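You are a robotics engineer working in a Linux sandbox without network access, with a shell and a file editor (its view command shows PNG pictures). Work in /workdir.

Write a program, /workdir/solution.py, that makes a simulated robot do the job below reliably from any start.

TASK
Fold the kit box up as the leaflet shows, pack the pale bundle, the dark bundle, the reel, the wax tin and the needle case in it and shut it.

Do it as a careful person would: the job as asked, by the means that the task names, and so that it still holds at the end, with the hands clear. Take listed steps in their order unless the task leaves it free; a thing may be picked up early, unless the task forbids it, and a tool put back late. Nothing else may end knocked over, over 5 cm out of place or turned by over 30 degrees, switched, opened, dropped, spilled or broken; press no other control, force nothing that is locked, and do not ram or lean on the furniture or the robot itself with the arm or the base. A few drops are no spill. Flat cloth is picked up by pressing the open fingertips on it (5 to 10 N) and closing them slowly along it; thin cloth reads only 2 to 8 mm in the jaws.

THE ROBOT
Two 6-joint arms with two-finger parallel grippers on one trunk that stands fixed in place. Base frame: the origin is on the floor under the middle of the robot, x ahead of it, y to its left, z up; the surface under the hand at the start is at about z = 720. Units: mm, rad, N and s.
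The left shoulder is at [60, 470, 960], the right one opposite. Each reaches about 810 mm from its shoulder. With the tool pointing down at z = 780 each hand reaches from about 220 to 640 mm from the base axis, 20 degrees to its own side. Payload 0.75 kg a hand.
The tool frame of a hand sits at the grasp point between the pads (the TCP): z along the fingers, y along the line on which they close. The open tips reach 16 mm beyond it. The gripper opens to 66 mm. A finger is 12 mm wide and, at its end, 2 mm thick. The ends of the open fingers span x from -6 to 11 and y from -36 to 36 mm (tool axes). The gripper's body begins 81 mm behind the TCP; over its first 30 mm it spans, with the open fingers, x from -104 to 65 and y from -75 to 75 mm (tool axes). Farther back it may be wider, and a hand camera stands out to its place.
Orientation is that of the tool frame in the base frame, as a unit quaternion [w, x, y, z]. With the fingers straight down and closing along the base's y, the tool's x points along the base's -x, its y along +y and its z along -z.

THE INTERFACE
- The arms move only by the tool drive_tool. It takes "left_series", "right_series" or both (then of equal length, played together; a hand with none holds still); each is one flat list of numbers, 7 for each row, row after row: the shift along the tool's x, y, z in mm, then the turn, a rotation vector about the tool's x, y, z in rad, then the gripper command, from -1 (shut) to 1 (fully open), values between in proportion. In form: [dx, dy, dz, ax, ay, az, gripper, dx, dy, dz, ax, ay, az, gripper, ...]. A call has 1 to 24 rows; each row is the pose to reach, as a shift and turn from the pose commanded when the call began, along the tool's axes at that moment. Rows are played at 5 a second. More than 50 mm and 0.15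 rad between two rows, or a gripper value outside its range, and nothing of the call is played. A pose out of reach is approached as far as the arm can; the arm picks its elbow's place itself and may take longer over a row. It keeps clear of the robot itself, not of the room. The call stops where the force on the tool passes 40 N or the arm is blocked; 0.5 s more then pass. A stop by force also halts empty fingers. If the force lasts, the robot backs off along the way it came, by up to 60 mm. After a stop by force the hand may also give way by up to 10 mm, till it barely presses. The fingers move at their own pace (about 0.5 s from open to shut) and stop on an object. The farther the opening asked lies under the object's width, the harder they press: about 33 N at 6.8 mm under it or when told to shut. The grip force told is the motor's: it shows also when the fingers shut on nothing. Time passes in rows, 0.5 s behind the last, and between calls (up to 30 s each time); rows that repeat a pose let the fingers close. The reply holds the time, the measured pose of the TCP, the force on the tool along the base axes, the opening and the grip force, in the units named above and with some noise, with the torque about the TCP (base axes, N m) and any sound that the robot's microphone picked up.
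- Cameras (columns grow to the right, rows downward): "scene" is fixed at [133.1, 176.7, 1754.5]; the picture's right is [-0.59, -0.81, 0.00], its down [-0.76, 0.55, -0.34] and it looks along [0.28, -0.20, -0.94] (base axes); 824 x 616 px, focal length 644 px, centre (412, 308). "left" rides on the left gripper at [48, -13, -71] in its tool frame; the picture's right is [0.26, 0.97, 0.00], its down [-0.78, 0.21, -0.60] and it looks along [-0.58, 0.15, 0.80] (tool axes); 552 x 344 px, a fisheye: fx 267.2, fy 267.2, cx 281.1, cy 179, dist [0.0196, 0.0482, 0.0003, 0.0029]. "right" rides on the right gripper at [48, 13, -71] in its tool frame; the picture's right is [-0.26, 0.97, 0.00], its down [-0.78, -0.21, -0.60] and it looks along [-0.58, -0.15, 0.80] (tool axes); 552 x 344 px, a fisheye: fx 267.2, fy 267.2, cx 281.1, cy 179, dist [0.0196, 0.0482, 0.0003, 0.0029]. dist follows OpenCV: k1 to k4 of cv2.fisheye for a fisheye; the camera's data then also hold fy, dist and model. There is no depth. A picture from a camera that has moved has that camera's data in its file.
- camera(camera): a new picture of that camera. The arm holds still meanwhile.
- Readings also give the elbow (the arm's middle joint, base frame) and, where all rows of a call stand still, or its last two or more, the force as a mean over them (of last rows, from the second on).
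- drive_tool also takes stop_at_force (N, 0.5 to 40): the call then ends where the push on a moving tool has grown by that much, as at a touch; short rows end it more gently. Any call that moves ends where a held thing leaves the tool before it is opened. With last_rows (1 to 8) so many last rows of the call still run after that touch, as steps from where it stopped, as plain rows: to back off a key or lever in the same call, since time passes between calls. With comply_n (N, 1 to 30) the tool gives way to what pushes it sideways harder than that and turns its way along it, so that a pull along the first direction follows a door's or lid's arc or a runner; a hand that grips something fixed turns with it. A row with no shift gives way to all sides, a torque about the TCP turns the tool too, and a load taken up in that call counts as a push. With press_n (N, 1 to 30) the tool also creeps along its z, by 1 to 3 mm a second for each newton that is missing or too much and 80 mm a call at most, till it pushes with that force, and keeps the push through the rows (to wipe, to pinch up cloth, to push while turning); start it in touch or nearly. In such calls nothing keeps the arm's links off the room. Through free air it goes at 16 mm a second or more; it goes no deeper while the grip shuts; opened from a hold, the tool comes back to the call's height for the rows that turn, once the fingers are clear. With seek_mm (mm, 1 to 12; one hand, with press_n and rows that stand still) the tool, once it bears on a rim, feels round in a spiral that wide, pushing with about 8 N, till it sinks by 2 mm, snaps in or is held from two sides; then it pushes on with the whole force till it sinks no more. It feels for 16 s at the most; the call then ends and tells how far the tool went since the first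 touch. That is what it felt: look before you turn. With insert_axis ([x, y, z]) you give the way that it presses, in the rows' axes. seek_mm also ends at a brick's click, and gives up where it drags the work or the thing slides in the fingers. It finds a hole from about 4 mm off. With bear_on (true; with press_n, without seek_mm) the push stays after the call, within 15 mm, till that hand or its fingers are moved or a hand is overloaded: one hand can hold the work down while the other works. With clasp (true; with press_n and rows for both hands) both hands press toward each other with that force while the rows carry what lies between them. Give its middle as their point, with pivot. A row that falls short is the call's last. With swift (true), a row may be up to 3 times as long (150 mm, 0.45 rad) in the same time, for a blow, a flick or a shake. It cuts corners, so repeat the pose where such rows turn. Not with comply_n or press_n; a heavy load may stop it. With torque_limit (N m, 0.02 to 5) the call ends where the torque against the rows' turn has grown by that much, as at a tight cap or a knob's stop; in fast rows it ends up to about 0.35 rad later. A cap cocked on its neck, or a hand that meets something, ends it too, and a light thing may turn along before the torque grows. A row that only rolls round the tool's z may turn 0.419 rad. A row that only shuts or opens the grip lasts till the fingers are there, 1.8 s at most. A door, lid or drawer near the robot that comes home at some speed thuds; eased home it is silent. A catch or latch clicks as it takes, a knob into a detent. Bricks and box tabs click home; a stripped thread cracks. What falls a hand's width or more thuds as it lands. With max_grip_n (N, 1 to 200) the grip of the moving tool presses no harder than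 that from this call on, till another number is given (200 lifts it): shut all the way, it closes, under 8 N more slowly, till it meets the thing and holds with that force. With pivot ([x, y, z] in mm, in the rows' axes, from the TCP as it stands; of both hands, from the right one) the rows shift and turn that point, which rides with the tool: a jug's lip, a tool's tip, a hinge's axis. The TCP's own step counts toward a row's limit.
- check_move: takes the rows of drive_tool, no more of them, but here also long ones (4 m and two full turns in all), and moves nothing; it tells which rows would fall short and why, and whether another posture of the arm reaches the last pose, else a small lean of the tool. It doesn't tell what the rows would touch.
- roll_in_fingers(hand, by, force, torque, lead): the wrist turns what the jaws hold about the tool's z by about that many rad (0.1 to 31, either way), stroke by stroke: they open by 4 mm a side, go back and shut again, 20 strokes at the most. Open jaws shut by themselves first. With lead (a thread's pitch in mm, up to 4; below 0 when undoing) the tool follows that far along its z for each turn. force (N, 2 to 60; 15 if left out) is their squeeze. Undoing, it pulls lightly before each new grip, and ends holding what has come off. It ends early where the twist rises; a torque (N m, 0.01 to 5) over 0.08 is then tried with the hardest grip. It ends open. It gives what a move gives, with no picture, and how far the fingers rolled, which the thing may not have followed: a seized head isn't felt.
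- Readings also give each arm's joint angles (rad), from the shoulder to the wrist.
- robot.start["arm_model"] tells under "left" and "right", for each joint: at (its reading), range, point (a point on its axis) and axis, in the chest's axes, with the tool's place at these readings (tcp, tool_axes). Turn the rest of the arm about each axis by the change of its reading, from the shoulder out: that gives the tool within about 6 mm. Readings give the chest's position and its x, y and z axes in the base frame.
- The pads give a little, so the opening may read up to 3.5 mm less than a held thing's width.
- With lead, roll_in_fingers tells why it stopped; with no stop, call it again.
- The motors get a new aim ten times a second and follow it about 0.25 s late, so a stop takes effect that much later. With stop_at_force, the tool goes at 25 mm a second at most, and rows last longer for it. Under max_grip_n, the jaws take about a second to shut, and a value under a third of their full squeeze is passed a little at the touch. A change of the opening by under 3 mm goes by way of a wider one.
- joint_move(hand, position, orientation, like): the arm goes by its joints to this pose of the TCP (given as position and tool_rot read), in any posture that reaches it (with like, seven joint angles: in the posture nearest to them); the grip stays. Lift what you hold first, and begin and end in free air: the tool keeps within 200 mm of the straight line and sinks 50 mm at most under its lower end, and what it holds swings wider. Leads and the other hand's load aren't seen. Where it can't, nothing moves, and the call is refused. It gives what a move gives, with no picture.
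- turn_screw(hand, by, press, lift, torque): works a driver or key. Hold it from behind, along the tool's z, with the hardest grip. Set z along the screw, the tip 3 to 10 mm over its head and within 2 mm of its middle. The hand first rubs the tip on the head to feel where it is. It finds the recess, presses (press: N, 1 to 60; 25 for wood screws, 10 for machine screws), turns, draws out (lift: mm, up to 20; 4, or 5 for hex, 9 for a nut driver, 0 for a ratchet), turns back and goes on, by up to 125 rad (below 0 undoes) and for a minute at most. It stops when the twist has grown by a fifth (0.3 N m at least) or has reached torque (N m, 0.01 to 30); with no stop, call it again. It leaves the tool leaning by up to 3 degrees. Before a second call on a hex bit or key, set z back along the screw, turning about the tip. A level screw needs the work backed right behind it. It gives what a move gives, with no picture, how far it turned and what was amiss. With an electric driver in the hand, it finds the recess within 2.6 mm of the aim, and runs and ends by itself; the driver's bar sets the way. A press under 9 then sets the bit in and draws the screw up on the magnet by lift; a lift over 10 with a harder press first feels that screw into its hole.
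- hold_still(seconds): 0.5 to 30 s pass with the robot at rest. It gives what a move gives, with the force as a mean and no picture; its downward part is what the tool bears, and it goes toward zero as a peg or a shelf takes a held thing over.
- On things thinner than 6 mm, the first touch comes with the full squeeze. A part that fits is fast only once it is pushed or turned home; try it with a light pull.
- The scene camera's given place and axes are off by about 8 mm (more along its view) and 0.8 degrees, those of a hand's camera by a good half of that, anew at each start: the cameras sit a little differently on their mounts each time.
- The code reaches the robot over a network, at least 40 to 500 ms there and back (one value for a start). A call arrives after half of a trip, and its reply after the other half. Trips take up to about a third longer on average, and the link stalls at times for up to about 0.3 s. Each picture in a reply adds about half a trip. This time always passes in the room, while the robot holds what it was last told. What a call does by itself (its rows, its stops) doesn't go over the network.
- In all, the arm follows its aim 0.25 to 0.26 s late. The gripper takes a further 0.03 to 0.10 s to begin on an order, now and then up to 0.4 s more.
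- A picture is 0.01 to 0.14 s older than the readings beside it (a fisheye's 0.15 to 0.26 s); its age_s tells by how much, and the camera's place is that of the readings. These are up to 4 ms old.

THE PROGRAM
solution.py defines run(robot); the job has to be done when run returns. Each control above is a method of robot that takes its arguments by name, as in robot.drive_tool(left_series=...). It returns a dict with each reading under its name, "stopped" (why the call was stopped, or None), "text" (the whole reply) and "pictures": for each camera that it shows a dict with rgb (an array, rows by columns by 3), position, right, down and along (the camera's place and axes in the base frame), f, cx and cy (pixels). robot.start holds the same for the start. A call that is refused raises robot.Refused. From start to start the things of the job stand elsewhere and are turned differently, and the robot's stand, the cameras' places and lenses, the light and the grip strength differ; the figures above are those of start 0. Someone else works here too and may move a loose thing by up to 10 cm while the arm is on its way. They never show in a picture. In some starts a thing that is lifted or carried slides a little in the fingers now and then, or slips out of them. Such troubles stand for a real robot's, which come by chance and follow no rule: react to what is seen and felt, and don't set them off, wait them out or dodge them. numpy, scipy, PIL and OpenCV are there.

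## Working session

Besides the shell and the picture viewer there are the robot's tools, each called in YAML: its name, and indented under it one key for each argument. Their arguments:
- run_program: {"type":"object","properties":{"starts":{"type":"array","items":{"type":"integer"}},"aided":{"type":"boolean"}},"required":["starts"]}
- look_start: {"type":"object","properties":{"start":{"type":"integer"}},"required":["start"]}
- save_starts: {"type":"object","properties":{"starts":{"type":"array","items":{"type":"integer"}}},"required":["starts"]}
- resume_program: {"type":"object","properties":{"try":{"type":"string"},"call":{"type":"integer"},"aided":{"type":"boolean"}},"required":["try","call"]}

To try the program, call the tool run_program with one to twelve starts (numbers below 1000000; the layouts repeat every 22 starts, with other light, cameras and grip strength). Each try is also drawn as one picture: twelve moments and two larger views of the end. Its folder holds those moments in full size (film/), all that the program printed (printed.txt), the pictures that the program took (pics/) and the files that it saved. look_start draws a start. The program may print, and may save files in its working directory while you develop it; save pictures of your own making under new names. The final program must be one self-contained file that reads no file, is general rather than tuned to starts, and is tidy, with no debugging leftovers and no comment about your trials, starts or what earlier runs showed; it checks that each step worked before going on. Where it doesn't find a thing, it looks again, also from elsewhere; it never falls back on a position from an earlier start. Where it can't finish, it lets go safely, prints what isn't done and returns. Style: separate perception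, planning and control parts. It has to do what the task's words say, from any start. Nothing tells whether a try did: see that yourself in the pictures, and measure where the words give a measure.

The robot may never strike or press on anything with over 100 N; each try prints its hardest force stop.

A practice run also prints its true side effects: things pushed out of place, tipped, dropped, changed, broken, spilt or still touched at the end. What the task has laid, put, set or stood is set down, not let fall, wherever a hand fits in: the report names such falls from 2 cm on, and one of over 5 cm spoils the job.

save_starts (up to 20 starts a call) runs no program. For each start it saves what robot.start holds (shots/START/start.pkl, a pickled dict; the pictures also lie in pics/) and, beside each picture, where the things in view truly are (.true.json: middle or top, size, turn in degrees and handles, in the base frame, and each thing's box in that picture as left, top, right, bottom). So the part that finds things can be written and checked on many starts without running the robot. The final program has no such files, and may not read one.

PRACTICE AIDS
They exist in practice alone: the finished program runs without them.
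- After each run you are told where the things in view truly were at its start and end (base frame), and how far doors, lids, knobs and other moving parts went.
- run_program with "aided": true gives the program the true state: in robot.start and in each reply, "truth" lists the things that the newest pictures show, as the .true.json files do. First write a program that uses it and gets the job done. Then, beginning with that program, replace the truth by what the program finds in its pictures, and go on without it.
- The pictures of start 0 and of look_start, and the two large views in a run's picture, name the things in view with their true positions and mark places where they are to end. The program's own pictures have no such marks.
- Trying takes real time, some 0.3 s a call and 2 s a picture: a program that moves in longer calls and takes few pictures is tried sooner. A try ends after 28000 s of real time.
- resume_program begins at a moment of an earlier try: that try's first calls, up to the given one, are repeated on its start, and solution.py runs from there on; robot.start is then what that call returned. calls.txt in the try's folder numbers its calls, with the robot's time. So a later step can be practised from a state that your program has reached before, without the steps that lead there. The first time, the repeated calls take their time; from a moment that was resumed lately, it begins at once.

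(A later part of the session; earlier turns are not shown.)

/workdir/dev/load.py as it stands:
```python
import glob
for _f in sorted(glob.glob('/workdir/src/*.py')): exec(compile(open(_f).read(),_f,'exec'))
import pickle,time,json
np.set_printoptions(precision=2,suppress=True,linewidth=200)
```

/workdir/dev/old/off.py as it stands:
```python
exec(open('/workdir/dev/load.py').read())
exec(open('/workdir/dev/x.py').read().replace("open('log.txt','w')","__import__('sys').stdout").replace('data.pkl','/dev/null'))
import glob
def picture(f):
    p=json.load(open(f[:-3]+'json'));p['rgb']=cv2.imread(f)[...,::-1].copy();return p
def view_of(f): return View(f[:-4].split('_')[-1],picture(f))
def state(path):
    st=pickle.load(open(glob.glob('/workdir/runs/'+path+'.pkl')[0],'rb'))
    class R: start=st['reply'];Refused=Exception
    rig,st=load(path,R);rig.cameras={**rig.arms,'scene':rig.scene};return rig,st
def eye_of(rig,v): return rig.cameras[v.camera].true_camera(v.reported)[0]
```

```bash
cd /workdir; cat src/40_vision* src/45_find* dev/off.py dev/ed.py dev/tile.py
```

```text
# ======================================================================================
# Perception: pictures and edges
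# ======================================================================================

Edges = namedtuple("Edges", "points seen normals owners")


class View:
    """A picture, its lens and the planes in which edges are sought."""

    def __init__(self, camera, picture):
        self.camera, self.lens, self.reported = camera, picture, camera_pose(picture)
        self.rgb = picture["rgb"].astype(np.float32)
        red, green, blue = cv2.split(cv2.GaussianBlur(self.rgb, (0, 0), 0.8))
        self.light, self.warmth = red + green + blue, red - blue
        self.tint = self.warmth / (self.light + 30)

    def project(self, eye, points):
        """Pixels of points in the room, seen from the camera pose `eye`."""
        lens, local = self.lens, (points - eye[:3, 3]) @ eye[:3, :3]
        if lens.get("model") == "fisheye":
            radius = np.hypot(local[..., 0], local[..., 1]) + 1e-9
            angle = np.minimum(np.arctan2(radius, local[..., 2]), 1.5)
            scale = self._fisheye(angle) / radius
        else:
            scale = 1 / np.maximum(local[..., 2], 1)
        return local[..., :2] * scale[..., None] * (lens["f"], lens.get("fy", lens["f"])) + (lens["cx"], lens["cy"])

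    def _fisheye(self, angle):
        return angle * np.polyval([*self.lens["dist"][::-1], 1], angle ** 2)

    def shows(self, pixels, border=4):
        size = np.array(self.light.shape[::-1])
        return ((pixels >= border) & (pixels < size - border)).all(-1)

    @staticmethod
    def sample(plane, pixels):
        grid = pixels.astype(np.float32).reshape(len(pixels), -1, 2)
        values = cv2.remap(plane, grid, None, cv2.INTER_LINEAR, borderMode=cv2.BORDER_REPLICATE)
        return values.reshape(pixels.shape[:-1] + plane.shape[2:])

    def across(self, eye, points, tangents, outward):
        """Pixels of edge points and the unit directions, in the picture, that lead outward across the edges."""
        pixels = self.project(eye, points)
        along = unit(self.project(eye, points + tangents) - pixels)
        normals = along[:, ::-1] * (1, -1)
        return pixels, normals * np.sign(((self.project(eye, points + outward) - pixels) * normals).sum(1))[:, None]

    def misfit(self, eye, edges, points=None):
        """Pixel misfit of matched edges, and its change per unit twist of the points."""
        points = edges.points if points is None else points
        pixels = self.project(eye, points)
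        slope = np.stack([((self.project(eye, points + step) - pixels) * edges.normals).sum(1) for step in np.eye(3)], 1)
        return ((edges.seen - pixels) * edges.normals).sum(1), np.c_[slope, np.cross(points, slope)]


def strongest_step(steps, allowed, offsets, least):
    """Offset of the strongest allowed step in each row (nearer ones are preferred), and whether there is one."""
    score = np.where(allowed, steps * (1 - 0.3 * (offsets / offsets[-1]) ** 2), 0)
    rows, best = np.arange(len(score)), np.clip(score.argmax(1), 1, len(offsets) - 2)
    before, peak, after = (steps[rows, best + k] for k in (-1, 0, 1))
    shift = np.clip((before - after) / np.minimum(2 * (before - 2 * peak + after), -1e-3), -0.5, 0.5)
    return offsets[best] + shift * (offsets[1] - offsets[0]), score[rows, best] > least


def card_rim(view, eye, box):
    """The card's visible edges: points, tangents, outward directions, owning panels, and which stand against the room."""
    frames, origin = box.frames(), eye[:3, 3]
    parts = [(carry(frame, RIMS[name][0]), RIMS[name][1] @ frame[:3, :3].T,
              np.tile(frame[:3, 2], (len(RIMS[name][0]), 1)), np.full(len(RIMS[name][0]), index))
             for index, (name, frame) in enumerate(frames.items())]
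    points, normals, faces, owners = (np.concatenate(column) for column in zip(*parts))
    tangents = np.cross(faces, normals)
    outward = unit(np.cross(points - origin, tangents))
    outward *= np.sign((outward * normals).sum(1))[:, None]
    distance = np.linalg.norm(points - origin, axis=1)
    seen = box.first_hit(origin, points - 0.5 * normals, frames) > distance - 4
    points = points + faces * np.sign((faces * outward).sum(1))[:, None] * THICK / 2
    seen &= view.shows(view.project(eye, points)) & ((points - origin) @ eye[:3, 2] > 20)
    free = np.isinf(box.first_hit(origin, points + outward * (distance * 4 / view.lens["f"])[:, None], frames))
    return tuple(column[seen] for column in (points, tangents, outward, owners, free))


def match_outline(view, eye, box, window):
    """Match the card's outline against the room to steps from card colour to a cooler one."""
    points, tangents, outward, owners, free = card_rim(view, eye, box)
    points, tangents, outward, owners = points[free], tangents[free], outward[free], owners[free]
    if not len(points):
        return Edges(points, points[:, :2], points[:, :2], owners)
    pixels, normals = view.across(eye, points, tangents, outward)
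    offsets = np.arange(-window - 4, window + 4.1, 0.5)
    line = pixels[:, None] + offsets[:, None] * normals[:, None]
    warmth, tint, light = (view.sample(plane, line) for plane in (view.warmth, view.tint, view.light))
    inner, outer = np.s_[:, :-16], np.s_[:, 16:]
    allowed = ((tint[inner] > 0.11) & (tint[inner] - tint[outer] > 0.1) & (tint[outer] < 0.1)
               & (light[outer] > 0.33 * light[inner]) & view.shows(line[outer], 1) & view.shows(line[inner], 1))
    offset, found = strongest_step(warmth[:, 6:-10] - warmth[:, 10:-6], allowed, offsets[8:-8], 8)
    return Edges(*(column[found] for column in (points, pixels + normals * offset[:, None], normals, owners)))


def robust_step(misfit, slopes, scale, offset, spread):
    """Least-squares step that discounts misfits beyond `scale` pixels; `offset` and `spread` give the prior."""
    step, prior = np.zeros(len(spread)), np.diag(1 / np.asarray(spread, float) ** 2)
    for widen in (3, 2, 1.4, 1, 1):
        weights = 1 / (1 + ((misfit - slopes @ step) / (scale * widen)) ** 2) ** 2 / max(scale, 1) ** 2
        step = np.linalg.solve(slopes.T @ (slopes * weights[:, None]) + prior,
                               slopes.T @ (weights * misfit) - prior @ offset)
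    return step


def align_view(view, eye, box, windows):
    """Move the camera pose `eye` till the card's outline fits the picture; gives the edges that fit."""
    moved = np.zeros(6)
    for window in windows:
        now = eye @ nudge(moved)
        edges = match_outline(view, now, box, window)
        misfit, slopes = view.misfit(now, edges)
        moved += robust_step(misfit, -slopes @ twists(now), window / 4, moved, vec(8, 8, 8, 2.5, 2.5, 2.5))
    good = abs(view.misfit(eye @ nudge(moved), edges)[0]) < 1.5
    return Edges(*(column[good] for column in edges))


def _finger_edges():
    """Points, tangents and outward directions of the open fingertips' outlines, in the tool frame."""
    rows = []
    for s in SIGNS:
        near, far = TIP + vec(4.75, s * OPEN / 2, 0), TIP + vec(-4.75, s * OPEN / 2, 0)
        lines = ((far, EX, (1.5, 8), -s * EY),
                 (far + 0.15 * s * EY, vec(-0.363, 0.1 * s, -1), (2, 22), -EX),
                 (near + 3.97 * s * EY, vec(0.202, 0.442 * s, -1), (2, 14), EX))
        rows += [(start + along * t, unit(along), outward)
                 for start, along, span, outward in lines for t in np.linspace(*span, 8)]
    return tuple(np.array(column) for column in zip(*rows))


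FINGER_EDGES = _finger_edges()


def match_fingers(views, mount):
    """Match the dark fingertips, which stand still in all of a hand's pictures, against what passes behind them."""
    view, (points, tangents, outward) = views[0], FINGER_EDGES
    plane = cv2.GaussianBlur(np.percentile([v.rgb[..., 0] for v in views], 70, axis=0).astype(np.float32), (0, 0), 0.7)
    shift = np.zeros(3)
    for window in (24, 16, 10, 6, 3, 3):
        eye = pose(position=shift) @ mount
        pixels, normals = view.across(eye, points, tangents, outward)
        offsets = np.arange(-window - 1, window + 1.1, 0.5)
        light = view.sample(plane, pixels[:, None] + offsets[:, None] * normals[:, None])
        offset, found = strongest_step(light[:, 4:] - light[:, :-4], True, offsets[2:-2], 12)
        edges = Edges(points[found], (pixels + normals * offset[:, None])[found], normals[found], found[found])
        misfit, slopes = view.misfit(eye, edges)
        shift += robust_step(misfit, -slopes[:, :3], window / 4, shift, vec(5, 5, 5))
    return edges


# ======================================================================================
# Perception: calibration against the flat card
# ======================================================================================

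class Calibration:
    """Finds the errors of both arms and of the scene camera from pictures of the flat card."""

    WIDE, NARROW = (30, 30, 20, 20, 12, 12, 8, 5, 3, 3), (8, 5, 3, 3)

    def __init__(self, cameras, box):
        self.cameras, self.box = cameras, box
        self.views, self.edges, self.fingers = [], [], {}
        sizes = np.cumsum([3] + [len(camera.errors) for camera in cameras.values()])
        self.columns = {name: slice(a, b) for name, a, b in zip(cameras, sizes, sizes[1:])}

    def add(self, view, seen_at=None):
        """Take in a picture; `seen_at` is where the card seems to lie in it, if that may be far off."""
        self.views.append(view)
        self.edges.append(self._match(view, self.WIDE, seen_at))
        self._adjust()

    def finish(self):
        """Refine everything together; gives for each camera how many of its pictures fit well."""
        for hand in HANDS:
            views = [view for view in self.views if view.camera == hand]
            self.fingers[hand] = views[0], match_fingers(views, self.cameras[hand].true_mount())
        for _ in range(2):
            self._adjust()
            self.edges = [self._match(view, self.NARROW) for view in self.views]
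        self._adjust()
        good = dict.fromkeys(self.cameras, 0)
        for view, edges in zip(self.views, self.edges):
            good[view.camera] += (abs(self._misfit(view, edges)[0]) < 1.2).sum() > max(30, 0.7 * len(edges.points))
        return good

    def _match(self, view, windows, seen_at=None):
        box = self.box if seen_at is None else Box(seen_at)
        edges = align_view(view, self.cameras[view.camera].true_camera(view.reported)[0], box, windows)
        return edges._replace(points=box.local(edges.points))

    def _misfit(self, view, edges):
        eye, motions = self.cameras[view.camera].true_camera(view.reported)
        card = on_table(self.box.place)
        misfit, slopes = view.misfit(eye, edges, carry(card, edges.points))
        block = np.zeros((len(misfit), self.columns["scene"].stop))
        block[:, :3] = slopes @ twists(pose(position=card[:3, 3]))[:, [0, 1, 5]]
        block[:, self.columns[view.camera]] = -slopes @ motions
        return misfit, block

    def _finger_misfit(self, hand):
        (view, edges), mount = self.fingers[hand], self.cameras[hand].true_mount()
        misfit, slopes = view.misfit(mount, edges)
        block = np.zeros((len(misfit), self.columns["scene"].stop))
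        block[:, self.columns[hand]][:, 12:] = -slopes @ np.c_[np.eye(6)[:, :3], twists(mount)[:, 3:]]
        return misfit, block

    def _adjust(self):
        spread = np.concatenate([(100, 100, 30)] + [3 * camera.SPREAD for camera in self.cameras.values()])
        for scale in (20, 6, 2, 1):
            rows = [self._misfit(view, edges) for view, edges in zip(self.views, self.edges)]
            rows += [self._finger_misfit(hand) for hand in self.fingers] * 3
            errors = np.concatenate([np.zeros(3)] + [camera.errors for camera in self.cameras.values()])
            step = robust_step(*(np.concatenate(column) for column in zip(*rows)), scale, errors, spread)
            self.box.place += step[:3]
            for name, camera in self.cameras.items():
                camera.errors += step[self.columns[name]]


# ======================================================================================
# Perception: finding the card and the leaflet
# ======================================================================================

CARD_TINT, DARK = 0.12, 150.0


def table_grid(xs, ys, step, height=0.0):
    x, y = np.meshgrid(np.arange(*xs, step), np.arange(*ys, step), indexing="ij")
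    return np.stack([x, y, np.full(x.shape, TABLE + height)], -1)


def colours_at(view, eye, points):
    """Light and tint at points of the room, and which of them the picture shows; the arms are too dark to count."""
    pixels = view.project(eye, points)
    light, tint = view.sample(view.light, pixels), view.sample(view.tint, pixels)
    return light, tint, view.shows(pixels, 1) & ((points - eye[:3, 3]) @ eye[:3, 2] > 0) & (light > DARK)


def mat_colour(view, eye):
    """Light and tint of the bare table."""
    light, tint, shown = colours_at(view, eye, table_grid((250, 750), (-550, 550), 10))
    bare = shown & (tint < np.percentile(tint[shown], 15) + 0.035) if shown.any() else ~shown
    return np.median(light[bare]), np.median(tint[bare])


def find_card(view, eye, yaws=range(-180, 180, 3)):
    """Place of the flat card, and the share of it that the picture bears out."""
    step, middle = 5.0, vec(0, 73, 0)
    grid, patch = table_grid((50, 850), (-700, 700), step), table_grid((-310, 311), (-310, 311), step, THICK / 2)
    _, tint, shown = colours_at(view, eye, grid)
    evidence = (shown * np.where(tint > CARD_TINT, 1, -1)).astype(np.float32)
    distance = Box((*-middle[:2], 0)).distance(patch.reshape(-1, 3)).reshape(patch.shape[:2])
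    template = ((distance <= 0) - 1.5 * ((distance > 3) & (distance < 25))).astype(np.float32)
    best = (-np.inf, None)
    for yaw in yaws:
        rotation = cv2.getRotationMatrix2D((len(patch) // 2,) * 2, yaw, 1)
        scores = cv2.filter2D(evidence, -1, cv2.warpAffine(template, rotation, template.shape), borderType=cv2.BORDER_CONSTANT)
        if scores.max() > best[0]:
            spot = grid[np.unravel_index(scores.argmax(), scores.shape)] - turn(EZ, yaw) @ middle
            best = scores.max(), vec(*spot[:2], yaw)
    return best[1], best[0] / abs(template).sum()


def leaflet_foot(view, eye):
    """Points where, going away from the robot, the bare table gives way to paper."""
    grid, (mat_light, mat_tint) = table_grid((500, 860), (-520, 480), 4), mat_colour(view, eye)
    light, tint, shown = colours_at(view, eye, grid)
    paper = shown & (tint > mat_tint + 0.045) & (tint < CARD_TINT + 0.02) & (light > 1.1 * mat_light)
    bare = shown & (tint < mat_tint + 0.045)
    rows = np.arange(3, len(grid) - 14)
    edge = np.array([bare[row - 3] & paper[row] & ~paper[row - 1] & (paper[row:row + 14].mean(0) > 0.4) for row in rows])
    columns = np.flatnonzero(edge.any(0))
    return grid[rows[edge.argmax(0)[columns]], columns, :2]


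def find_leaflet(foot):
    """The leaflet that stands on most of these points, or None."""
    best, width = foot[:0], 425.0
    for a, b in itertools.combinations(foot[::1 + len(foot) // 40], 2):
        along = unit(b - a) * np.sign(b[1] - a[1])
        near = foot[abs((foot - a) @ (along[::-1] * (1, -1))) < 7]
        if along[1] > 0.86 and len(near) > len(best):
            spans = abs(near @ along - (near @ along)[:, None] - width / 2) <= width / 2
            best = max(best, near[spans[spans.sum(1).argmax()]], key=len)
    if len(best) < 25:
        return None
    line = np.polyfit(best[:, 1], best[:, 0], 1)
    right, left = (vec(np.polyval(line, y), y) for y in np.percentile(best[:, 1], (2, 98)))
    unseen = max(10, width - np.linalg.norm(left - right)) * unit(left - right)
    return Leaflet(right - unseen, left + unseen)
exec(open('/workdir/dev/load.py').read())
exec(open('/workdir/dev/x.py').read().replace("open('log.txt','w')","sys.stdout"))
def picture(f):
    p=json.load(open(f[:-3]+'json'));p['rgb']=cv2.imread(f)[...,::-1].copy();return p
def view_of(f): return View(f[:-4].split('_')[-1],picture(f))
def truth_of(s): return {t['name']:t for f in glob.glob(f'/workdir/shots/{s}/pics/*.true.json') for t in json.load(open(f))['things']}
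def looks(run):
    out=[]
    with open(run+'/looks.pkl','rb') as f:
        while True:
            try: out.append(pickle.load(f))
            except EOFError: return out
def sub(f,a,b):
    s=open(f).read();assert s.count(a)==1,(f,a,s.count(a));open(f,'w').write(s.replace(a,b))
def between(f,a,b,new):
    s=open(f).read();i=s.index(a);j=s.index(b,i+1) if b else len(s);open(f,'w').write(s[:i]+new+s[j:])
import sys,cv2,numpy as np,glob,json,os
# tile.py run cols names...   (scene pictures are cropped round --c x,y)
a=sys.argv[1:];c=(400,0);half=260;S=1.0
while a[0].startswith('--'):
    k,v=a[0],a[1];a=a[2:]
    if k=='--c': c=tuple(map(float,v.split(',')))
    if k=='--h': half=float(v)
    if k=='--s': S=float(v)
run=glob.glob(f'/workdir/runs/{int(a[0]):03d}_*')[0];cols=int(a[1]);ims=[]
fs=[]
for n in a[2:]:
    if n in('scene','left','right'): fs+=sorted(glob.glob(f'{run}/pics/*_{n}.png'))[1:]
    elif n=='all': fs+=sorted(glob.glob(f'{run}/pics/*.png'))[3:]
    elif '-' in n:
        lo,hi=map(int,n.split('-'));fs+=[f for f in sorted(glob.glob(f'{run}/pics/*.png')) if lo<=int(os.path.basename(f)[:3])<=hi]
    elif n.isdigit(): fs+=sorted(glob.glob(f'{run}/pics/{int(n):03d}_*.png'))
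    else: fs+=sorted(glob.glob(f'{run}/{n}'))
for f in fs:
    im=cv2.imread(f)
    if f.endswith('scene.png'):
        p=json.load(open(f[:-3]+'json'))
        u,v=np.meshgrid(np.linspace(half,-half,int(552*S)),np.linspace(half,-half,int(344*S))*344/552)
        d=np.stack([c[0]+v,c[1]+u,0*u+740],-1)-p['position']
        m=np.stack([p['cx']+p['f']*(d@p['right'])/(d@p['along']),p['cy']+p['f']*(d@p['down'])/(d@p['along'])],-1).astype(np.float32)
        im=cv2.convertScaleAbs(cv2.remap(im,m[...,0],m[...,1],cv2.INTER_CUBIC),alpha=1.5)
    else: im=cv2.resize(im,(int(552*S),int(344*S)),interpolation=cv2.INTER_AREA if S<1 else cv2.INTER_CUBIC)
    cv2.putText(im,os.path.basename(f)[:-4],(4,14),0,.5,(0,255,255));ims.append(im)
while len(ims)%cols: ims.append(0*ims[0])
cv2.imwrite('/workdir/tmp/a.png',np.vstack([np.hstack(ims[i:i+cols]) for i in range(0,len(ims),cols)]))
```

```bash
cd /workdir; cat runs/040_start119/log.txt | cut -c1-200 | head -150
```

```text
== find the flat card 1 t=0 #0
good [14, 12, 2] [-0.7  0.3 -0.1  0.9 -2.2 -1.3  3.5 -3.2 -1.7 -0.2 -0.4 -0.1 -5.5  3.1  5.6 -0.4  0.2  0.1] [ 0.   1.  -0.5 -1.4  2.2  2.5 10.8 -2.5  1.3 -0.1 -0.5  0.   3.   2.9 -3.2 -0.1  0.3 -0.2]
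cal [ 360.6 -123.8   -9.7] [ 353.3 -118.3   -9.2]
leaflet [ 623.1 -232.1] 435
== find the pale bundle 1 t=156 #97
  thing pale bundle [610.  329.5  11.5] 0.0
  thing dark bundle [575.2 113.7  84.5] 0.0
  thing reel [ 583.5 -474.4   11.5] 0.0
  thing wax tin [ 582.1 -391.3   -7.5] 0.0
  thing needle case [ 420.3 -498.   -44.5] 0.0
== put the dark bundle aside 1 t=190 #118
  thing dark bundle [575.2 113.7  84.5] 0.0
    left ease 17 lean 25 width 51 [575.2 113.7  84.5] -> [298. 350. 240.]
    carry      l [157.1 270.6  39.2] lag [-0.4  1.5  0.4] F [-10   5   3] w 65.9 #123 
    carry      l [171.4 269.2   9.3] lag [-0.4 -1.   1.3] F [-10   6   4] w 65.9 #128 
    carry      l [171.9 270.5   7.2] lag [ 0.1  0.3 -0.8] F [-8  3  4] w 50.0 #130 
    carry      l [-141.3  456.7   39.9] lag [-0.1  0.1 -0.1] F [1 1 4] w 50.0 #132 
    carry      l [-139.9  456.2    7. ] lag [ 1.3 -0.4 -1. ] F [-3  2  4] w 50.0 #133 
    carry      l [-139.6  456.5    6.7] lag [ 1.5 -0.  -1.3] F [-5  2  2] w 57.0 #134 
    carry      l [-124.4  451.1  106.7] lag [0.9 0.4 0.4] F [ 1  0 -6] w 65.5 #135 
  thing dark bundle [299.1 349.  239.5] 0.0
== bring the card within reach 1 t=229 #138
    press      r [  0.9 -39.6   2.9] lag [ 0.9  0.4 -0.4] F [-3 -4 12] w 0.0 #141 
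    press      r [  0.9 -39.6   2.8] lag [0.  0.1 0.2] F [-1 -3 16] w 0.0 #142 
    press      l [  0.4 199.8   3.4] lag [ 0.4 -0.2  0. ] F [-1  1 13] w 0.0 | H [0.1 0.1 0.2] #145 
    press      l [  0.4 199.9   3.4] lag [-0.   0.1  0.3] F [-5  5 17] w 0.0 | H [0.2 0.2 0.1] #146 
    drag       r [  5.7 -45.5   2. ] lag [ 4.9 -5.9 -0.6] F [ -8 -14  17] w 0.0 | H [-0.2  5.5  0.3] #147 
    drag       r [  6.1 -44.1   2.3] lag [ 5.2 -4.4 -0.3] F [ -4 -13  17] w 0.0 | H [-0.4  6.7  0.1] #148 
    drag       r [  6.1 -43.8   2.4] lag [ 5.2 -4.1 -0.2] F [ 3 -9 16] w 0.0 | H [-0.4  6.9  0.1] #149 
    drag       r [  6.  -43.6   2.5] lag [ 5.2 -3.9 -0.2] F [  2 -15  16] w 0.0 | H [-0.4  7.   0.1] #150 
    drag       r [ -6.2 -32.    2.8] lag [-7.1  7.7  0.1] F [ 3 -9 14] w 0.0 | H [-0.6  5.4  0.5] #151 
    drag       r [ -4.2 -32.9  73.4] lag [ 2.1 -0.9  0.7] F [ 2  2 -6] w 0.0 #152 
## t=283 #163 [403.1  -8.9  -1.2] 
== fold side -1 1 t=283 #163
    press      l [45.4 45.1  4.1] lag [0.4 0.1 0.5] F [-9  6 13] w 0.0 #170 
    press      l [45.5 45.2  3.9] lag [0.2 0.  0.1] F [-7  6 26] w 0.0 #171 
    right Style(lean=-10, flip=-1) holder lean 34.0 [45.4 45.1  3.8]
    catch_edge r [-107.7  -26.6    3.2] lag [-1.4 -1.2 -1.1] F [-3 -7 15] w 65.9 | H [ 0.4 -0.   0.1] #178 
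    catch_edge r [-107.3  -27.1    3. ] lag [-1.1 -0.5 -0.2] F [-12  -5  13] w 65.9 | H [0.4 0.2 0.2] #179 
    catch_edge r [-100.8  -28.9    3.4] lag [ 5.  -1.8  0.4] F [-10  -3   4] w 65.9 | H [0.3 0.3 0.2] #180 
    catch_edge r [-63.4 -40.3  38.4] lag [ 25.  -11.4   0.2] F [ 0  0 -6] w 65.9 | H [ 1.1 -0.4 -0. ] #181 
    catch_edge r [-110.7  -25.    32.5] lag [-0.4  0.3 -1.8] F [2 2 2] w 65.9 | H [ 1.2 -0.6 -0.1] #182 
  glance t=321 #184 [405.6 -10.9   0.3] 
    catch_edge r [-109.1  -27.6    3.3] lag [-2.8 -2.3 -0.9] F [-2 -4 16] w 65.9 | H [ 1.4 -0.6 -0.2] #185 
    catch_edge r [-106.2  -28.5    3.3] lag [ 1.3 -0.9 -0.1] F [-13  -6  15] w 65.9 | H [ 1.4 -0.3 -0.2] #186 
    catch_edge r [-98.4 -30.8   3.5] lag [ 6.3 -2.2  0.3] F [-13  -7  10] w 65.9 | H [ 1.4 -0.3 -0.1] #187 
    catch_edge r [-60.9 -43.8  38.7] lag [ 25.1 -13.1   0.4] F [ 0 -1 -7] w 65.9 | H [ 2.  -0.1  0.1] #188 
    catch_edge r [-110.4  -24.9   34.1] lag [-0.2  0.4 -0.1] F [1 1 3] w 65.9 | H [ 2.1 -0.2 -0.1] #189 
  glance t=330 #191 [408.6 -12.1   2.3] 
    catch_edge r [-109.4  -27.3    3.3] lag [-3.2 -2.  -1. ] F [-7 -8 18] w 65.9 | H [ 2.2 -0.3 -0.1] #192 
    catch_edge r [-105.7  -28.5    3.3] lag [ 2.3 -1.2  0. ] F [-14  -8  16] w 65.9 | H [ 2.2 -0.1 -0.1] #193 
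    catch_edge r [-98.5 -30.7   3.5] lag [ 5.7 -2.2  0.2] F [-12  -2  14] w 65.9 | H [2.2 0.  0. ] #194 
    catch_edge r [-62.  -43.6  39. ] lag [ 24.  -12.9   0.6] F [ 1  0 -6] w 65.9 | H [2.5 0.  0. ] #195 
    catch_edge r [-110.8  -24.3   34.4] lag [-0.5  1.   0.1] F [ 5  7 -3] w 65.9 | H [ 2.6 -0.2 -0.2] #196 
  glance t=339 #198 [411.3 -13.3   4. ] 
    catch_edge r [-108.6  -27.     3.3] lag [-2.4 -1.6 -0.9] F [-6 -8 17] w 65.9 | H [ 2.7 -0.3 -0.2] #199 
    catch_edge r [-105.1  -27.6    3.2] lag [ 2.  -0.7 -0.1] F [-10  -5   6] w 65.9 | H [ 2.5 -0.1  0. ] #200 
    catch_edge r [-99.3 -28.9   3.7] lag [ 4.4 -1.3  0.4] F [-12  -2  14] w 65.9 | H [ 2.3  0.1 -0.1] #201 
    catch_edge r [-62.6 -42.3  39. ] lag [ 24.3 -13.4   0.5] F [ 0 -1 -7] w 65.9 | H [2.8 0.3 0. ] #202 
    catch_edge r [-110.4  -24.9   34.2] lag [-0.1  0.4 -0.1] F [ 7  9 -6] w 65.9 | H [ 3.   0.1 -0.2] #203 
  glance t=349 #205 [412.7 -13.6   5.1] 
    catch_edge r [-109.4  -26.9    3.2] lag [-3.2 -1.6 -1.1] F [-6 -8 18] w 65.9 | H [ 3.3  0.  -0.3] #206 
    catch_edge r [-105.8  -27.9    3.4] lag [ 2.1 -1.   0.2] F [-13  -7  12] w 65.9 | H [ 3.1  0.2 -0.1] #207 
    catch_edge r [-101.2  -28.5    3.4] lag [ 3.1 -0.5  0. ] F [-14  -5  13] w 65.9 | H [ 3.1  0.3 -0.1] #208 
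    catch_edge r [-65.8 -41.4  38.5] lag [ 23.1 -12.9   0.3] F [ 0  0 -6] w 65.9 | H [3.3 0.3 0. ] #209 
    catch_edge r [-110.   -24.5   34.3] lag [0.3 0.8 0.1] F [ 7  9 -5] w 65.9 | H [ 3.4  0.1 -0.2] #210 
  glance t=358 #212 [414.5 -14.5   6.3] 
## t=386 #225 [414.2 -13.9   6.4] 
== fold side -1 2 t=386 #225
    press      l [46. 45.  4.] lag [1.  0.  0.3] F [-1  4 13] w 0.0 #232 
    press      l [46.2 44.9  3.8] lag [ 0.2 -0.1  0.1] F [-3  4 26] w 0.0 #233 
    right Style(lean=-10, flip=-1) holder lean 34.0 [46.  45.   3.7]
    catch_edge r [-107.2  -26.1    3.4] lag [-0.9 -0.7 -0.9] F [-4 -5 14] w 65.9 | H [ 0.4 -0.2  0.1] #237 
    catch_edge r [-104.1  -27.6    3.4] lag [ 1.6 -1.5  0. ] F [-15  -7  16] w 65.9 | H [ 0.4 -0.   0.2] #238 
    catch_edge r [-98.1 -29.4   3.7] lag [ 4.5 -1.8  0.3] F [-14  -5  10] w 65.9 | H [0.4 0.  0.2] #239 
    catch_edge r [-64.3 -41.5  40.4] lag [ 21.4 -12.1   1.9] F [-1  0 -6] w 65.9 | H [ 1.  -0.5  0.2] #240 
    catch_edge r [-109.8  -25.5   34.2] lag [ 0.4 -0.1 -0.1] F [ 7  9 -5] w 65.9 | H [ 1.1 -0.7  0. ] #241 
  glance t=421 #243 [418.4 -16.4   8.5] 
    catch_edge r [-109.9  -26.4    3.2] lag [-3.6 -1.1 -1.1] F [-7 -8 17] w 65.9 | H [ 1.2 -0.8  0. ] #244 
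    catch_edge r [-109.6  -27.     3.1] lag [-1.2 -0.6 -0.1] F [-14  -6  17] w 65.9 | H [ 1.3 -0.5  0. ] #245 
    catch_edge r [-99.3 -30.3   3.5] lag [ 8.8 -3.3  0.4] F [-9 -3  5] w 65.9 | H [ 1.1 -0.5  0.1] #246 
    catch_edge r [-66.2 -43.1  39.2] lag [ 20.7 -12.8   0.9] F [ 0  0 -7] w 65.9 | H [ 1.9 -0.6  0.3] #247 
    catch_edge r [-110.   -25.3   34.5] lag [0.3 0.  0.3] F [ 7  8 -6] w 65.9 | H [ 1.9 -0.8  0. ] #248 
  glance t=430 #250 [421.1 -17.4  10. ] 
    catch_edge r [-109.7  -26.4    3.2] lag [-3.4 -1.1 -1. ] F [-6 -7 19] w 65.9 | H [ 2.  -0.9  0. ] #251 
    catch_edge r [-109.4  -27.     3.3] lag [-1.2 -0.6  0.1] F [-15  -6  16] w 65.9 | H [ 2.  -0.7  0.1] #252 
    catch_edge r [-98.6 -31.8   4.1] lag [ 9.3 -4.8  0.7] F [-13  -4   8] w 65.9 | H [ 1.9 -0.5  0.2] #253 
    catch_edge r [-66.5 -45.2  39.7] lag [ 19.7 -13.4   0.8] F [ 0 -1 -6] w 65.9 | H [3.  0.2 0.1] #254 
    catch_edge r [-109.9  -25.3   34.8] lag [0.3 0.  0.5] F [ 8  8 -7] w 65.9 | H [ 3.1 -0.  -0.1] #255 
  glance t=439 #257 [424.6 -17.3  11.9] 
    catch_edge r [-110.   -27.1    3.3] lag [-3.7 -1.7 -1. ] F [-9 -7 18] w 65.9 | H [ 3.2 -0.1 -0.1] #258 
    catch_edge r [-108.5  -27.9    3.3] lag [-0.  -0.8  0. ] F [-10  -3   5] w 65.9 | H [ 3.2  0.  -0.1] #259 
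    catch_edge r [-98.9 -32.    4. ] lag [ 8.1 -4.1  0.7] F [-12  -3   8] w 65.9 | H [3.1 0.1 0. ] #260 
    catch_edge r [-67.5 -45.4  40.3] lag [ 19.  -13.5   1.5] F [ 0 -1 -6] w 65.9 | H [3.8 0.1 0.1] #261 
    catch_edge r [-110.2  -25.3   34.3] lag [0.1 0.1 0.1] F [ 8  7 -6] w 65.9 | H [ 3.9 -0.1 -0.1] #262 
  glance t=449 #264 [427.6 -18.1  13.7] 
    catch_edge r [-110.5  -26.3    3.5] lag [-4.2 -1.  -0.7] F [-8 -6 18] w 65.9 | H [ 4.  -0.4 -0.2] #265 
    catch_edge r [-108.5  -26.5    3.4] lag [ 0.5 -0.1 -0.1] F [-12  -2  17] w 65.9 | H [ 4.1 -0.1  0. ] #266 
    catch_edge r [-98.8 -30.6   4.2] lag [ 8.2 -4.2  0.7] F [-14  -4   9] w 65.9 | H [ 4.  -0.1  0. ] #267 
    catch_edge r [-68.8 -44.2  39.9] lag [ 17.6 -13.6   1. ] F [ 0  0 -6] w 65.9 | H [ 4.2 -0.1  0.1] #268 
    catch_edge r [-110.6  -24.6   34.5] lag [-0.3  0.7  0.2] F [ 8  7 -6] w 65.9 | H [ 4.2 -0.3 -0. ] #269 
  glance t=458 #271 [429.5 -19.   15.2] 
## t=486 #284 [429.  -18.3  15.1] 
== put the dark bundle aside 2 t=486 #284
  thing dark bundle [299.1 349.  239.5] 0.0
    left ease 46 lean 15 width 51 [299.1 349.  239.5] -> [304. 380. 240.]
    carry      l [-22.5 381.5  41.2] lag [ 0.9 -0.6  0.4] F [ 1 -1  4] w 65.9 #288 
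    carry      l [-29.3 387.6   8.8] lag [ 0.3 -0.8  0.8] F [ 1 -2  3] w 65.9 #293 
    carry      l [-29.4 387.9   8.4] lag [ 0.2 -0.6  0.4] F [-2  1  6] w 50.0 #294 
    carry      l [-17.1 416.2  40.1] lag [-0.3 -0.9  0.1] F [ 1 -1  3] w 50.0 #295 
    carry      l [-16.  417.5  12.3] lag [0.8 0.4 4.3] F [-5  4 24] w 50.3 #298 
    carry      l [-14.3 416.1   8.4] lag [ 2.5 -1.   0.4] F [-1  1  3] w 57.0 #299 
    carry      l [ -9.2 409.8 108. ] lag [ 0.3  0.  -0.6] F [ 0  0 -6] w 65.9 #300 
  thing dark bundle [304.4 380.9 240.5] 0.0
== bring the card within reach 2 t=515 #303
    press      r [ -1.4 -40.1   3.1] lag [-1.4 -0.1 -1.2] F [-2 -2 11] w 0.0 #308 
    press      r [ -1.5 -40.    2.9] lag [-0.1  0.1  0.1] F [-8 -4 16] w 0.0 #309 
    press      l [ -1.1 200.5   2.6] lag [-1.1  0.5 -0.3] F [-3  4 15] w 0.0 | H [ 0.2  0.1 -0.1] #314 
    press      l [ -1.  200.5   2.6] lag [ 0.1 -0.   0.3] F [-5  7 18] w 0.0 | H [ 0.2  0.2 -0.1] #315 
    drag       r [ -4.6 -43.3   3.6] lag [-3.2 -3.2  0.8] F [10  5  5] w 0.0 | H [-4.  -6.2  0.5] #316 
    drag       r [ -6.3 -41.7   3.5] lag [-4.8 -1.6  0.6] F [6 1 5] w 0.0 | H [-2.5 -4.6  0.8] #317 
    drag       r [ -8.9 -39.5   3.5] lag [-7.5  0.6  0.6] F [6 3 4] w 0.0 | H [ 0.8 -2.   0.7] #318 
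    drag       r [ -9.1 -38.4   3.4] lag [-7.7  1.7  0.6] F [0 1 3] w 0.0 | H [2.6 0.1 0.5] #319 
    drag       r [ -8.5 -38.8   3.3] lag [-7.1  1.3  0.5] F [-4  0  5] w 0.0 | H [3.3 0.6 0.6] #320 
    drag       r [ -9.2 -38.   73.7] lag [-0.7  0.8  0.4] F [ 0 -1 -6] w 0.0 #321 
## t=569 #332 [414.4   1.8   3.1] 
== fold side -1 3 t=569 #332
    press      l [43.8 45.8  3.8] lag [-1.2  0.8  0.2] F [-8  7 14] w 0.0 #339 
    press      l [43.9 45.9  3.7] lag [0.1 0.  0.2] F [-4  3 27] w 0.0 #340 
    right Style(lean=-15, flip=-1) holder lean 34.0 [43.8 45.8  3.5]
    catch_edge r [-106.8  -26.4    3.8] lag [-0.5 -1.  -0.9] F [-2 -4 14] w 65.9 | H [0.3 0.  0.2] #347 
    catch_edge r [-104.5  -27.5    4. ] lag [ 0.8 -1.1  0.2] F [-12  -6  18] w 65.9 | H [0.4 0.2 0.2] #348 
    catch_edge r [-98.  -29.1   3.9] lag [ 5.1 -1.6 -0.1] F [-14  -7  11] w 65.9 | H [0.2 0.2 0.4] #349 
    catch_edge r [-59.  -42.4  40. ] lag [ 26.5 -13.3   1.3] F [ 0 -1 -7] w 65.9 | H [1.6 0.6 0.1] #350 
    catch_edge r [-109.4  -25.4   34.6] lag [ 0.9  0.  -0. ] F [ 5  9 -6] w 65.9 | H [ 1.8  0.4 -0.1] #351 
  glance t=608 #353 [418.4   0.7   4.9] 
    catch_edge r [-109.3  -27.4    3.4] lag [-3.  -2.  -1.3] F [-7 -9 17] w 65.9 | H [ 1.9  0.4 -0.1] #354 
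    catch_edge r [-106.8  -28.2    3.8] lag [ 1.1 -0.8  0.4] F [-11  -6   6] w 65.9 | H [ 1.8  0.6 -0. ] #355 
    catch_edge r [-98.4 -31.    4.1] lag [ 6.8 -2.8  0.3] F [-13  -4  10] w 65.9 | H [ 1.8  0.7 -0. ] #356 
    catch_edge r [-60.7 -44.7  40.4] lag [ 25.3 -13.7   1.5] F [ 0  0 -7] w 65.9 | H [2.7 0.7 0.1] #357 
    catch_edge r [-110.2  -26.3   33.7] lag [ 0.2 -0.8 -1. ] F [ 6  9 -6] w 65.9 | H [3.  0.5 0. ] #358 
  glance t=617 #360 [422.3  -1.    7.3] 
    catch_edge r [-109.7  -26.8    3.7] lag [-3.4 -1.4 -1. ] F [-6 -8 17] w 65.9 | H [ 3.1  0.3 -0.1] #361 
    catch_edge r [-105.2  -28.4    3.7] lag [ 3.  -1.6  0. ] F [-14  -6  11] w 65.9 | H [3.  0.5 0. ] #362 
    catch_edge r [-98.1 -31.2   3.8] lag [ 5.5 -2.9  0.1] F [-18  -8  11] w 65.9 | H [3.  0.7 0. ] #363 
    catch_edge r [-62.  -45.2  39.8] lag [ 23.8 -13.9   1.2] F [ 1 -1 -6] w 65.9 | H [3.4 0.3 0.4] #364 
    catch_edge r [-109.9  -26.5   34. ] lag [ 0.4 -1.1 -0.6] F [ 7  9 -6] w 65.9 | H [3.5 0.1 0.3] #365 
  glance t=627 #367 [425.   -1.8   8.9] 
    catch_edge r [-110.1  -26.8    3.7] lag [-3.8 -1.4 -1. ] F [-8 -7 18] w 65.9 | H [ 3.6 -0.1  0.2] #368 
    catch_edge r [-106.2  -27.6    3.6] lag [ 2.4 -0.8 -0.1] F [-16  -6  16] w 65.9 | H [3.5 0.2 0.3] #369 
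```

```bash
cd /workdir; for s in 110 116 117 131 123 112 127 129; do echo "--- $s"; awk '/^== fold side -1 1/,/^## /' runs/040_start$s/log.txt | grep -v "press " | cut -c1-150 | head -14; done
```

```text
--- 110
== fold side -1 1 t=333 #186
    right Style(lean=-15, flip=1) holder lean 44.0 [44.7 45.1  3.1]
    catch_edge r [-106.6  -26.5    5.1] lag [-0.3 -1.1  0.4] F [ -3 -11  17] w 65.9 | H [ 0.7 -0.2 -0. ] #200 
    catch_edge r [-106.3  -25.8    5.3] lag [-1.2  0.7  0.2] F [-13  -9  13] w 66.1 | H [ 0.7 -0.1 -0.1] #201 
    catch_edge r [-98.8 -27.1   5.4] lag [ 6.  -1.3  0.1] F [-13  -9  10] w 66.1 | H [ 0.7 -0.1 -0.1] #202 
    catch_edge r [-58.2 -38.5  38.5] lag [ 28.3 -11.4  -1.7] F [ 0 -1 -6] w 66.1 | H [ 2.2 -1.   0.1] #203 
    catch_edge r [-112.6  -25.9   34.4] lag [-2.3 -0.5 -0.2] F [1 2 3] w 66.1 | H [ 2.2 -1.  -0. ] #204 
  glance t=370 #206 [403.   -1.6  -3.2] sL=3
    catch_edge r [-108.7  -26.6    5.3] lag [-2.4 -1.2  0.6] F [-3 -5 16] w 65.9 | H [ 2.3 -1.1 -0. ] #207 
    catch_edge r [-109.   -25.9    5.2] lag [-1.8  0.7 -0.1] F [-11  -5  10] w 66.1 | H [ 2.3 -1.  -0.1] #208 
    catch_edge r [-99.9 -28.8   5.5] lag [ 7.6 -2.9  0.4] F [-10  -4  11] w 66.1 | H [ 2.2 -1.  -0.1] #209 
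    catch_edge r [-88.5 -31.6  32.3] lag [-1.  -2.8 -8. ] F [-8  0 -8] w 66.1 | H [ 2.8 -1.4  0.2] #210 
    catch_edge r [-110.8  -25.1   33.3] lag [-0.5  0.3 -1.4] F [2 3 2] w 66.1 | H [ 2.9 -1.7  0.1] #211 
  glance t=379 #213 [404.8  -3.   -2. ] sL=12
--- 116
== fold side -1 1 t=341 #189
    right Style(lean=-15, flip=-1) holder lean 34.0 [45.  45.5  2.4]
    catch_edge r [-108.6  -26.2    4.2] lag [-2.3 -0.8 -0.5] F [ 0 -1 17] w 65.9 | H [ 0.3 -0.  -0. ] #202 
    catch_edge r [-108.4  -26.1    3.8] lag [-1.3  0.2 -0.3] F [-11  -2  12] w 66.0 | H [ 0.4 -0.2 -0. ] #203 
    catch_edge r [-108.1  -25.7    3.8] lag [-1.2  0.3  0. ] F [-13  -3  14] w 66.0 | H [ 0.2 -0.1  0.1] #204 
    catch_edge r [-99.3 -28.6   4.1] lag [ 7.3 -2.9  0.3] F [-15  -5  10] w 66.0 | H [ 0.2 -0.2  0.1] #205 
    catch_edge r [-62.7 -40.2  38.4] lag [ 24.2 -11.5  -0.5] F [ 1  1 -7] w 65.9 | H [0.9 0.3 0.3] #206 
    catch_edge r [-109.9  -23.6   35.6] lag [0.4 1.8 1. ] F [ 5  9 -7] w 65.9 | H [1.  0.3 0.1] #207 
  glance t=379 #209 [404.7  -1.    2.6] 
    catch_edge r [-109.7  -26.6    4.2] lag [-3.4 -1.2 -0.5] F [-6 -8 18] w 66.0 | H [ 1.1  0.3 -0. ] #210 
    catch_edge r [-109.6  -26.3    4. ] lag [-1.4  0.3 -0.2] F [-14  -6  14] w 66.0 | H [1.1 0.3 0.1] #211 
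    catch_edge r [-109.5  -25.9    3.8] lag [-1.4  0.3 -0.2] F [-14  -4  18] w 66.0 | H [1.1 0.4 0.1] #212 
    catch_edge r [-99.6 -28.2   4.1] lag [ 8.4 -2.2  0.3] F [-17  -8  13] w 66.0 | H [0.9 0.4 0.2] #213 
    catch_edge r [-89.2 -31.1  32.6] lag [-1.9 -2.9 -6.3] F [-7  0 -8] w 66.0 | H [1.5 0.5 0.2] #214 
--- 117
== fold side -1 1 t=313 #154
    right Style(lean=-15, flip=-1) holder lean 34.0 [45.4 44.6  2.7]
    catch_edge r [-108.5  -28.6    0.2] lag [-2.2 -3.2 -4.5] F [-4 -9 12] w 65.4 | H [ 0.4 -0.3 -0.2] #168 
    catch_edge r [-98.6 -32.1   0.6] lag [ 8.4 -3.4  0.4] F [-10  -5   7] w 66.0 | H [ 0.4 -0.9  0. ] #169 
    catch_edge r [-86.7 -37.5  29.1] lag [-0.6 -5.4 -6.4] F [-7  0 -8] w 66.0 | H [ 1.7 -0.5  0.3] #170 
    catch_edge r [-109.6  -26.5   35.8] lag [ 0.7 -1.1  1.2] F [ 5  8 -6] w 65.5 | H [ 1.7 -0.2  0.1] #171 
  glance t=356 #173 [408.6  -4.7   3.2] sL=12
    sweep      r [-105.1  -22.6    8.5] lag [0.2 2.8 1.9] F [-3 -2  4] w 65.5 | H [ 1.7 -0.4  0.1] #174 
    sweep      r [-94.4 -25.7  19. ] lag [-6.4 -0.3 -4.9] F [-8 -3 -7] w 66.0 | H [ 1.8 -0.5  0.1] #175 
    sweep      r [-63.5 -22.9  44.6] lag [4.7 2.5 4.5] F [-10  -6   1] w 48.8 | H [ 3.2 -0.   0. ] #176 
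    sweep      r [-53.5 -24.2  39. ] lag [0.8 1.2 1.6] F [-8 -4  7] w 26.3 | H [ 3.2 -0.   0. ] #177 
    sweep      r [-41.  -26.2  23.9] lag [-7.8 -0.8  1.4] F [-13 -14  20] w 27.4 | H [ 3.4  0.4 -0.1] #178 
    sweep      r [-39.3 -26.2  21.7] lag [-6.1 -0.8 -0.8] F [-12  -9  16] w 27.6 | H [ 3.5  0.2 -0.2] #179 
    sweep      r [-68.8 -25.5  40. ] lag [-0.3 -0.1 -0. ] F [ 7  8 -6] w 48.5 | H [3.3 0.3 0. ] #180 
--- 131
== fold side -1 1 t=322 #198
    right Style(lean=-15, flip=1) holder lean 44.0 [45.5 44.7  3.3]
    catch_edge r [-107.3  -27.3    3.8] lag [-1.  -1.9 -0.9] F [ -4 -12  22] w 66.0 | H [ 0.9 -0.1 -0.4] #211 
    catch_edge r [-106.2  -26.8    3.9] lag [-0.4  0.6  0.1] F [-15 -13  17] w 66.0 | H [ 0.8 -0.2 -0.5] #212 
    catch_edge r [-99.  -26.7   4.3] lag [5.8 0.1 0.4] F [-16  -9  12] w 66.0 | H [ 0.8 -0.3 -0.4] #213 
    catch_edge r [-57.6 -38.5  39. ] lag [ 29.  -11.8  -0. ] F [-1  0 -7] w 66.0 | H [ 1.6 -0.  -0.2] #214 
    catch_edge r [-108.   -25.1   35. ] lag [2.3 0.3 0.3] F [1 1 3] w 66.0 | H [ 1.7  0.1 -0.2] #215 
  glance t=354 #217 [405.5  -1.1  -6.4] 
    catch_edge r [-109.5  -28.5    3.9] lag [-3.2 -3.1 -0.8] F [-3 -7 18] w 66.0 | H [ 1.8 -0.  -0.3] #218 
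    catch_edge r [-108.   -28.5    4.2] lag [0.1 0.  0.3] F [-13  -7  12] w 66.0 | H [ 1.8 -0.1 -0.2] #219 
    catch_edge r [-98.7 -31.    4.5] lag [ 7.7 -2.5  0.3] F [-14  -9  10] w 66.0 | H [ 1.8 -0.2 -0.3] #220 
    catch_edge r [-57.2 -42.8  40.1] lag [ 29.1 -11.7   0.9] F [ 0  0 -7] w 66.0 | H [ 2.8 -0.4 -0.3] #221 
    catch_edge r [-111.1  -24.7   34.1] lag [-0.8  0.7 -0.6] F [2 2 5] w 66.0 | H [ 3.1 -0.5 -0.4] #222 
  glance t=363 #224 [407.8  -2.7  -5.2] 
--- 123
== fold side -1 1 t=263 #146
    right Style(lean=-15, flip=-1) holder lean 34.0 [45.4 46.   2.9]
    catch_edge r [-106.9  -27.1    3.9] lag [-0.6 -1.7 -0.8] F [-3 -5 14] w 65.5 | H [ 0.4 -0.2 -0. ] #161 
    catch_edge r [-106.7  -26.9    4. ] lag [-1.3  0.2  0.1] F [-14  -6  14] w 65.9 | H [ 0.4 -0.1 -0. ] #162 
    catch_edge r [-99.5 -28.7   4.5] lag [ 5.7 -1.8  0.5] F [-11  -1  16] w 65.9 | H [ 0.4  0.1 -0. ] #163 
    catch_edge r [-62.6 -42.   39.9] lag [ 24.4 -13.3   0.7] F [ 0  1 -7] w 65.9 | H [ 1.8 -0.2  0.1] #164 
    catch_edge r [-109.9  -24.6   35.5] lag [0.4 0.8 0.8] F [ 6  9 -6] w 65.9 | H [ 2.  -0.4 -0.1] #165 
  glance t=304 #167 [411.6  -4.1   5.4] 
    catch_edge r [-109.5  -26.5    3.9] lag [-3.2 -1.1 -0.8] F [-5 -5 16] w 65.9 | H [ 2.1 -0.4 -0.1] #168 
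    catch_edge r [-109.4  -25.9    4.1] lag [-1.4  0.6  0.2] F [-13  -4  15] w 65.9 | H [ 2.  -0.3 -0.1] #169 
   !! 170 drive_tool ['stopped in row 1 (right hand): the force on the tool passed its limit at 40 N (the readings are from after the stop); the comma
>> Setback (fold side -1): a move was cut short: stopped in row 1 (right hand): the force on the tool passed its limit at 40 N (the readings are from 
    withdraw   l [ 48.9  58.8 147.5] lag [ 2.4 -1.  10. ] F [ 0 -1 -6] w 11.8 #171 
    withdraw   r [-101.1  -33.4  147.9] lag [1.4 2.9 8.3] F [ 1  1 -5] w 65.9 #172 
--- 112
== fold side -1 1 t=311 #168
    right Style(lean=-15, flip=-1) holder lean 34.0 [45.  44.9  2.1]
    catch_edge r [-106.7  -28.6    0.3] lag [-0.4 -3.1 -4.3] F [-1 -1  8] w 66.0 | H [ 0.4 -0.2  0. ] #183 
    catch_edge r [-98.3 -29.9   0.3] lag [ 6.8 -1.3 -0. ] F [-11  -5   8] w 66.0 | H [ 0.6 -0.1  0.1] #184 
    catch_edge r [-86.3 -35.   28.9] lag [-0.4 -5.2 -6.2] F [-9 -4 -7] w 66.0 | H [ 2.3 -0.6  0.3] #185 
    catch_edge r [-111.3  -27.9   35.3] lag [-1.  -2.5  0.6] F [ 7  9 -6] w 66.0 | H [ 2.3 -0.8  0.2] #186 
  glance t=347 #188 [409.4  -1.    3.5] sL=12
    sweep      r [-105.2  -25.5    7.6] lag [-0.1 -0.1  0.9] F [-5 -7  3] w 66.0 | H [ 2.4 -0.9  0.2] #189 
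    sweep      r [-94.  -24.7  20.2] lag [-6.2  0.7 -4.1] F [-9 -2 -6] w 66.0 | H [ 2.5 -0.9  0.3] #190 
    sweep      r [-60.8 -23.5  46.1] lag [7.2 1.9 6. ] F [-11  -7   3] w 49.0 | H [ 2.9 -0.5  0.3] #191 
    sweep      r [-52.5 -25.5  36.5] lag [ 1.7 -0.1 -0.9] F [-9 -6  5] w 26.5 | H [ 2.9 -0.6  0.3] #192 
    sweep      r [-42.9 -25.5  23.5] lag [-9.8 -0.1  0.9] F [-16 -16  18] w 27.5 | H [ 3.2 -0.4  0.1] #193 
    sweep      r [-41.4 -25.5  21.7] lag [-8.3 -0.1 -0.9] F [-15 -12  16] w 27.5 | H [ 3.2 -0.5  0.2] #194 
    sweep      r [-68.4 -28.1  38.6] lag [ 0.1 -2.7 -1.4] F [ 8  9 -6] w 48.2 | H [ 3.1 -0.7  0.4] #195 
--- 127
== fold side -1 1 t=433 #227
    left Style(lean=-40, flip=1) holder lean 10.0 [44.6 44.7  2.4]
   !! 243 drive_tool ['left hand out of reach, approached as far as the arm can: row 4 (row 4: joint 2 at its end (1 is at the shoulder); short by 8.0
>> Setback (fold side -1): a move was cut short: out of reach
    withdraw   l [-105.6  -46.   129.1] lag [ 2.8 -2.3 -5.5] F [-2  1 -5] w 65.8 | H [-0. -0. -0.] #244 
    withdraw   r [ 47.6  47.7 141.3] lag [ 1.  -0.8  2. ] F [-1 -2 -5] w 11.8 #245 
## t=513 #258 [410.6  -2.7 174.6] 
--- 129
== fold side -1 1 t=323 #194
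    right Style(lean=-15, flip=-1) holder lean 34.0 [44.6 44.8  3.3]
    catch_edge r [-108.1  -26.5    4. ] lag [-1.8 -1.1 -0.6] F [ -5 -10  17] w 66.1 | H [0.4 0.  0.1] #202 
    catch_edge r [-108.1  -26.1    3.7] lag [-1.5  0.4 -0.3] F [-15  -8  15] w 66.1 | H [0.4 0.2 0. ] #203 
    catch_edge r [-98.5 -29.    4.1] lag [ 8.1 -2.9  0.4] F [-11  -4   8] w 66.1 | H [0.2 0.3 0.2] #204 
    catch_edge r [-64.2 -42.5  39.5] lag [ 22.  -13.5   0.5] F [ 0  0 -6] w 66.1 | H [1.2 0.7 0.2] #205 
    catch_edge r [-109.9  -25.9   34.9] lag [ 0.4 -0.5  0.2] F [ 7  9 -6] w 66.1 | H [1.3 0.5 0.2] #206 
  glance t=353 #208 [414.9 -15.4   6. ] 
    catch_edge r [-109.7  -26.2    3.9] lag [-3.4 -0.8 -0.7] F [-7 -9 19] w 66.1 | H [1.5 0.4 0.1] #209 
    catch_edge r [-107.6  -26.1    3.9] lag [0.6 0.1 0. ] F [-15  -7  13] w 66.1 | H [ 1.4  0.7 -0. ] #210 
    catch_edge r [-99.3 -29.    4. ] lag [ 6.8 -2.9  0.1] F [-16  -7  14] w 66.1 | H [1.4 0.7 0.1] #211 
    catch_edge r [-65.1 -42.   40.8] lag [ 21.8 -13.    2. ] F [ 0  1 -7] w 66.1 | H [2.2 0.7 0.2] #212 
    catch_edge r [-110.6  -25.2   34.6] lag [-0.3  0.3 -0.1] F [ 6  8 -6] w 66.1 | H [2.2 0.4 0.2] #213 
  glance t=362 #215 [417.9 -16.5   7.9] 
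```

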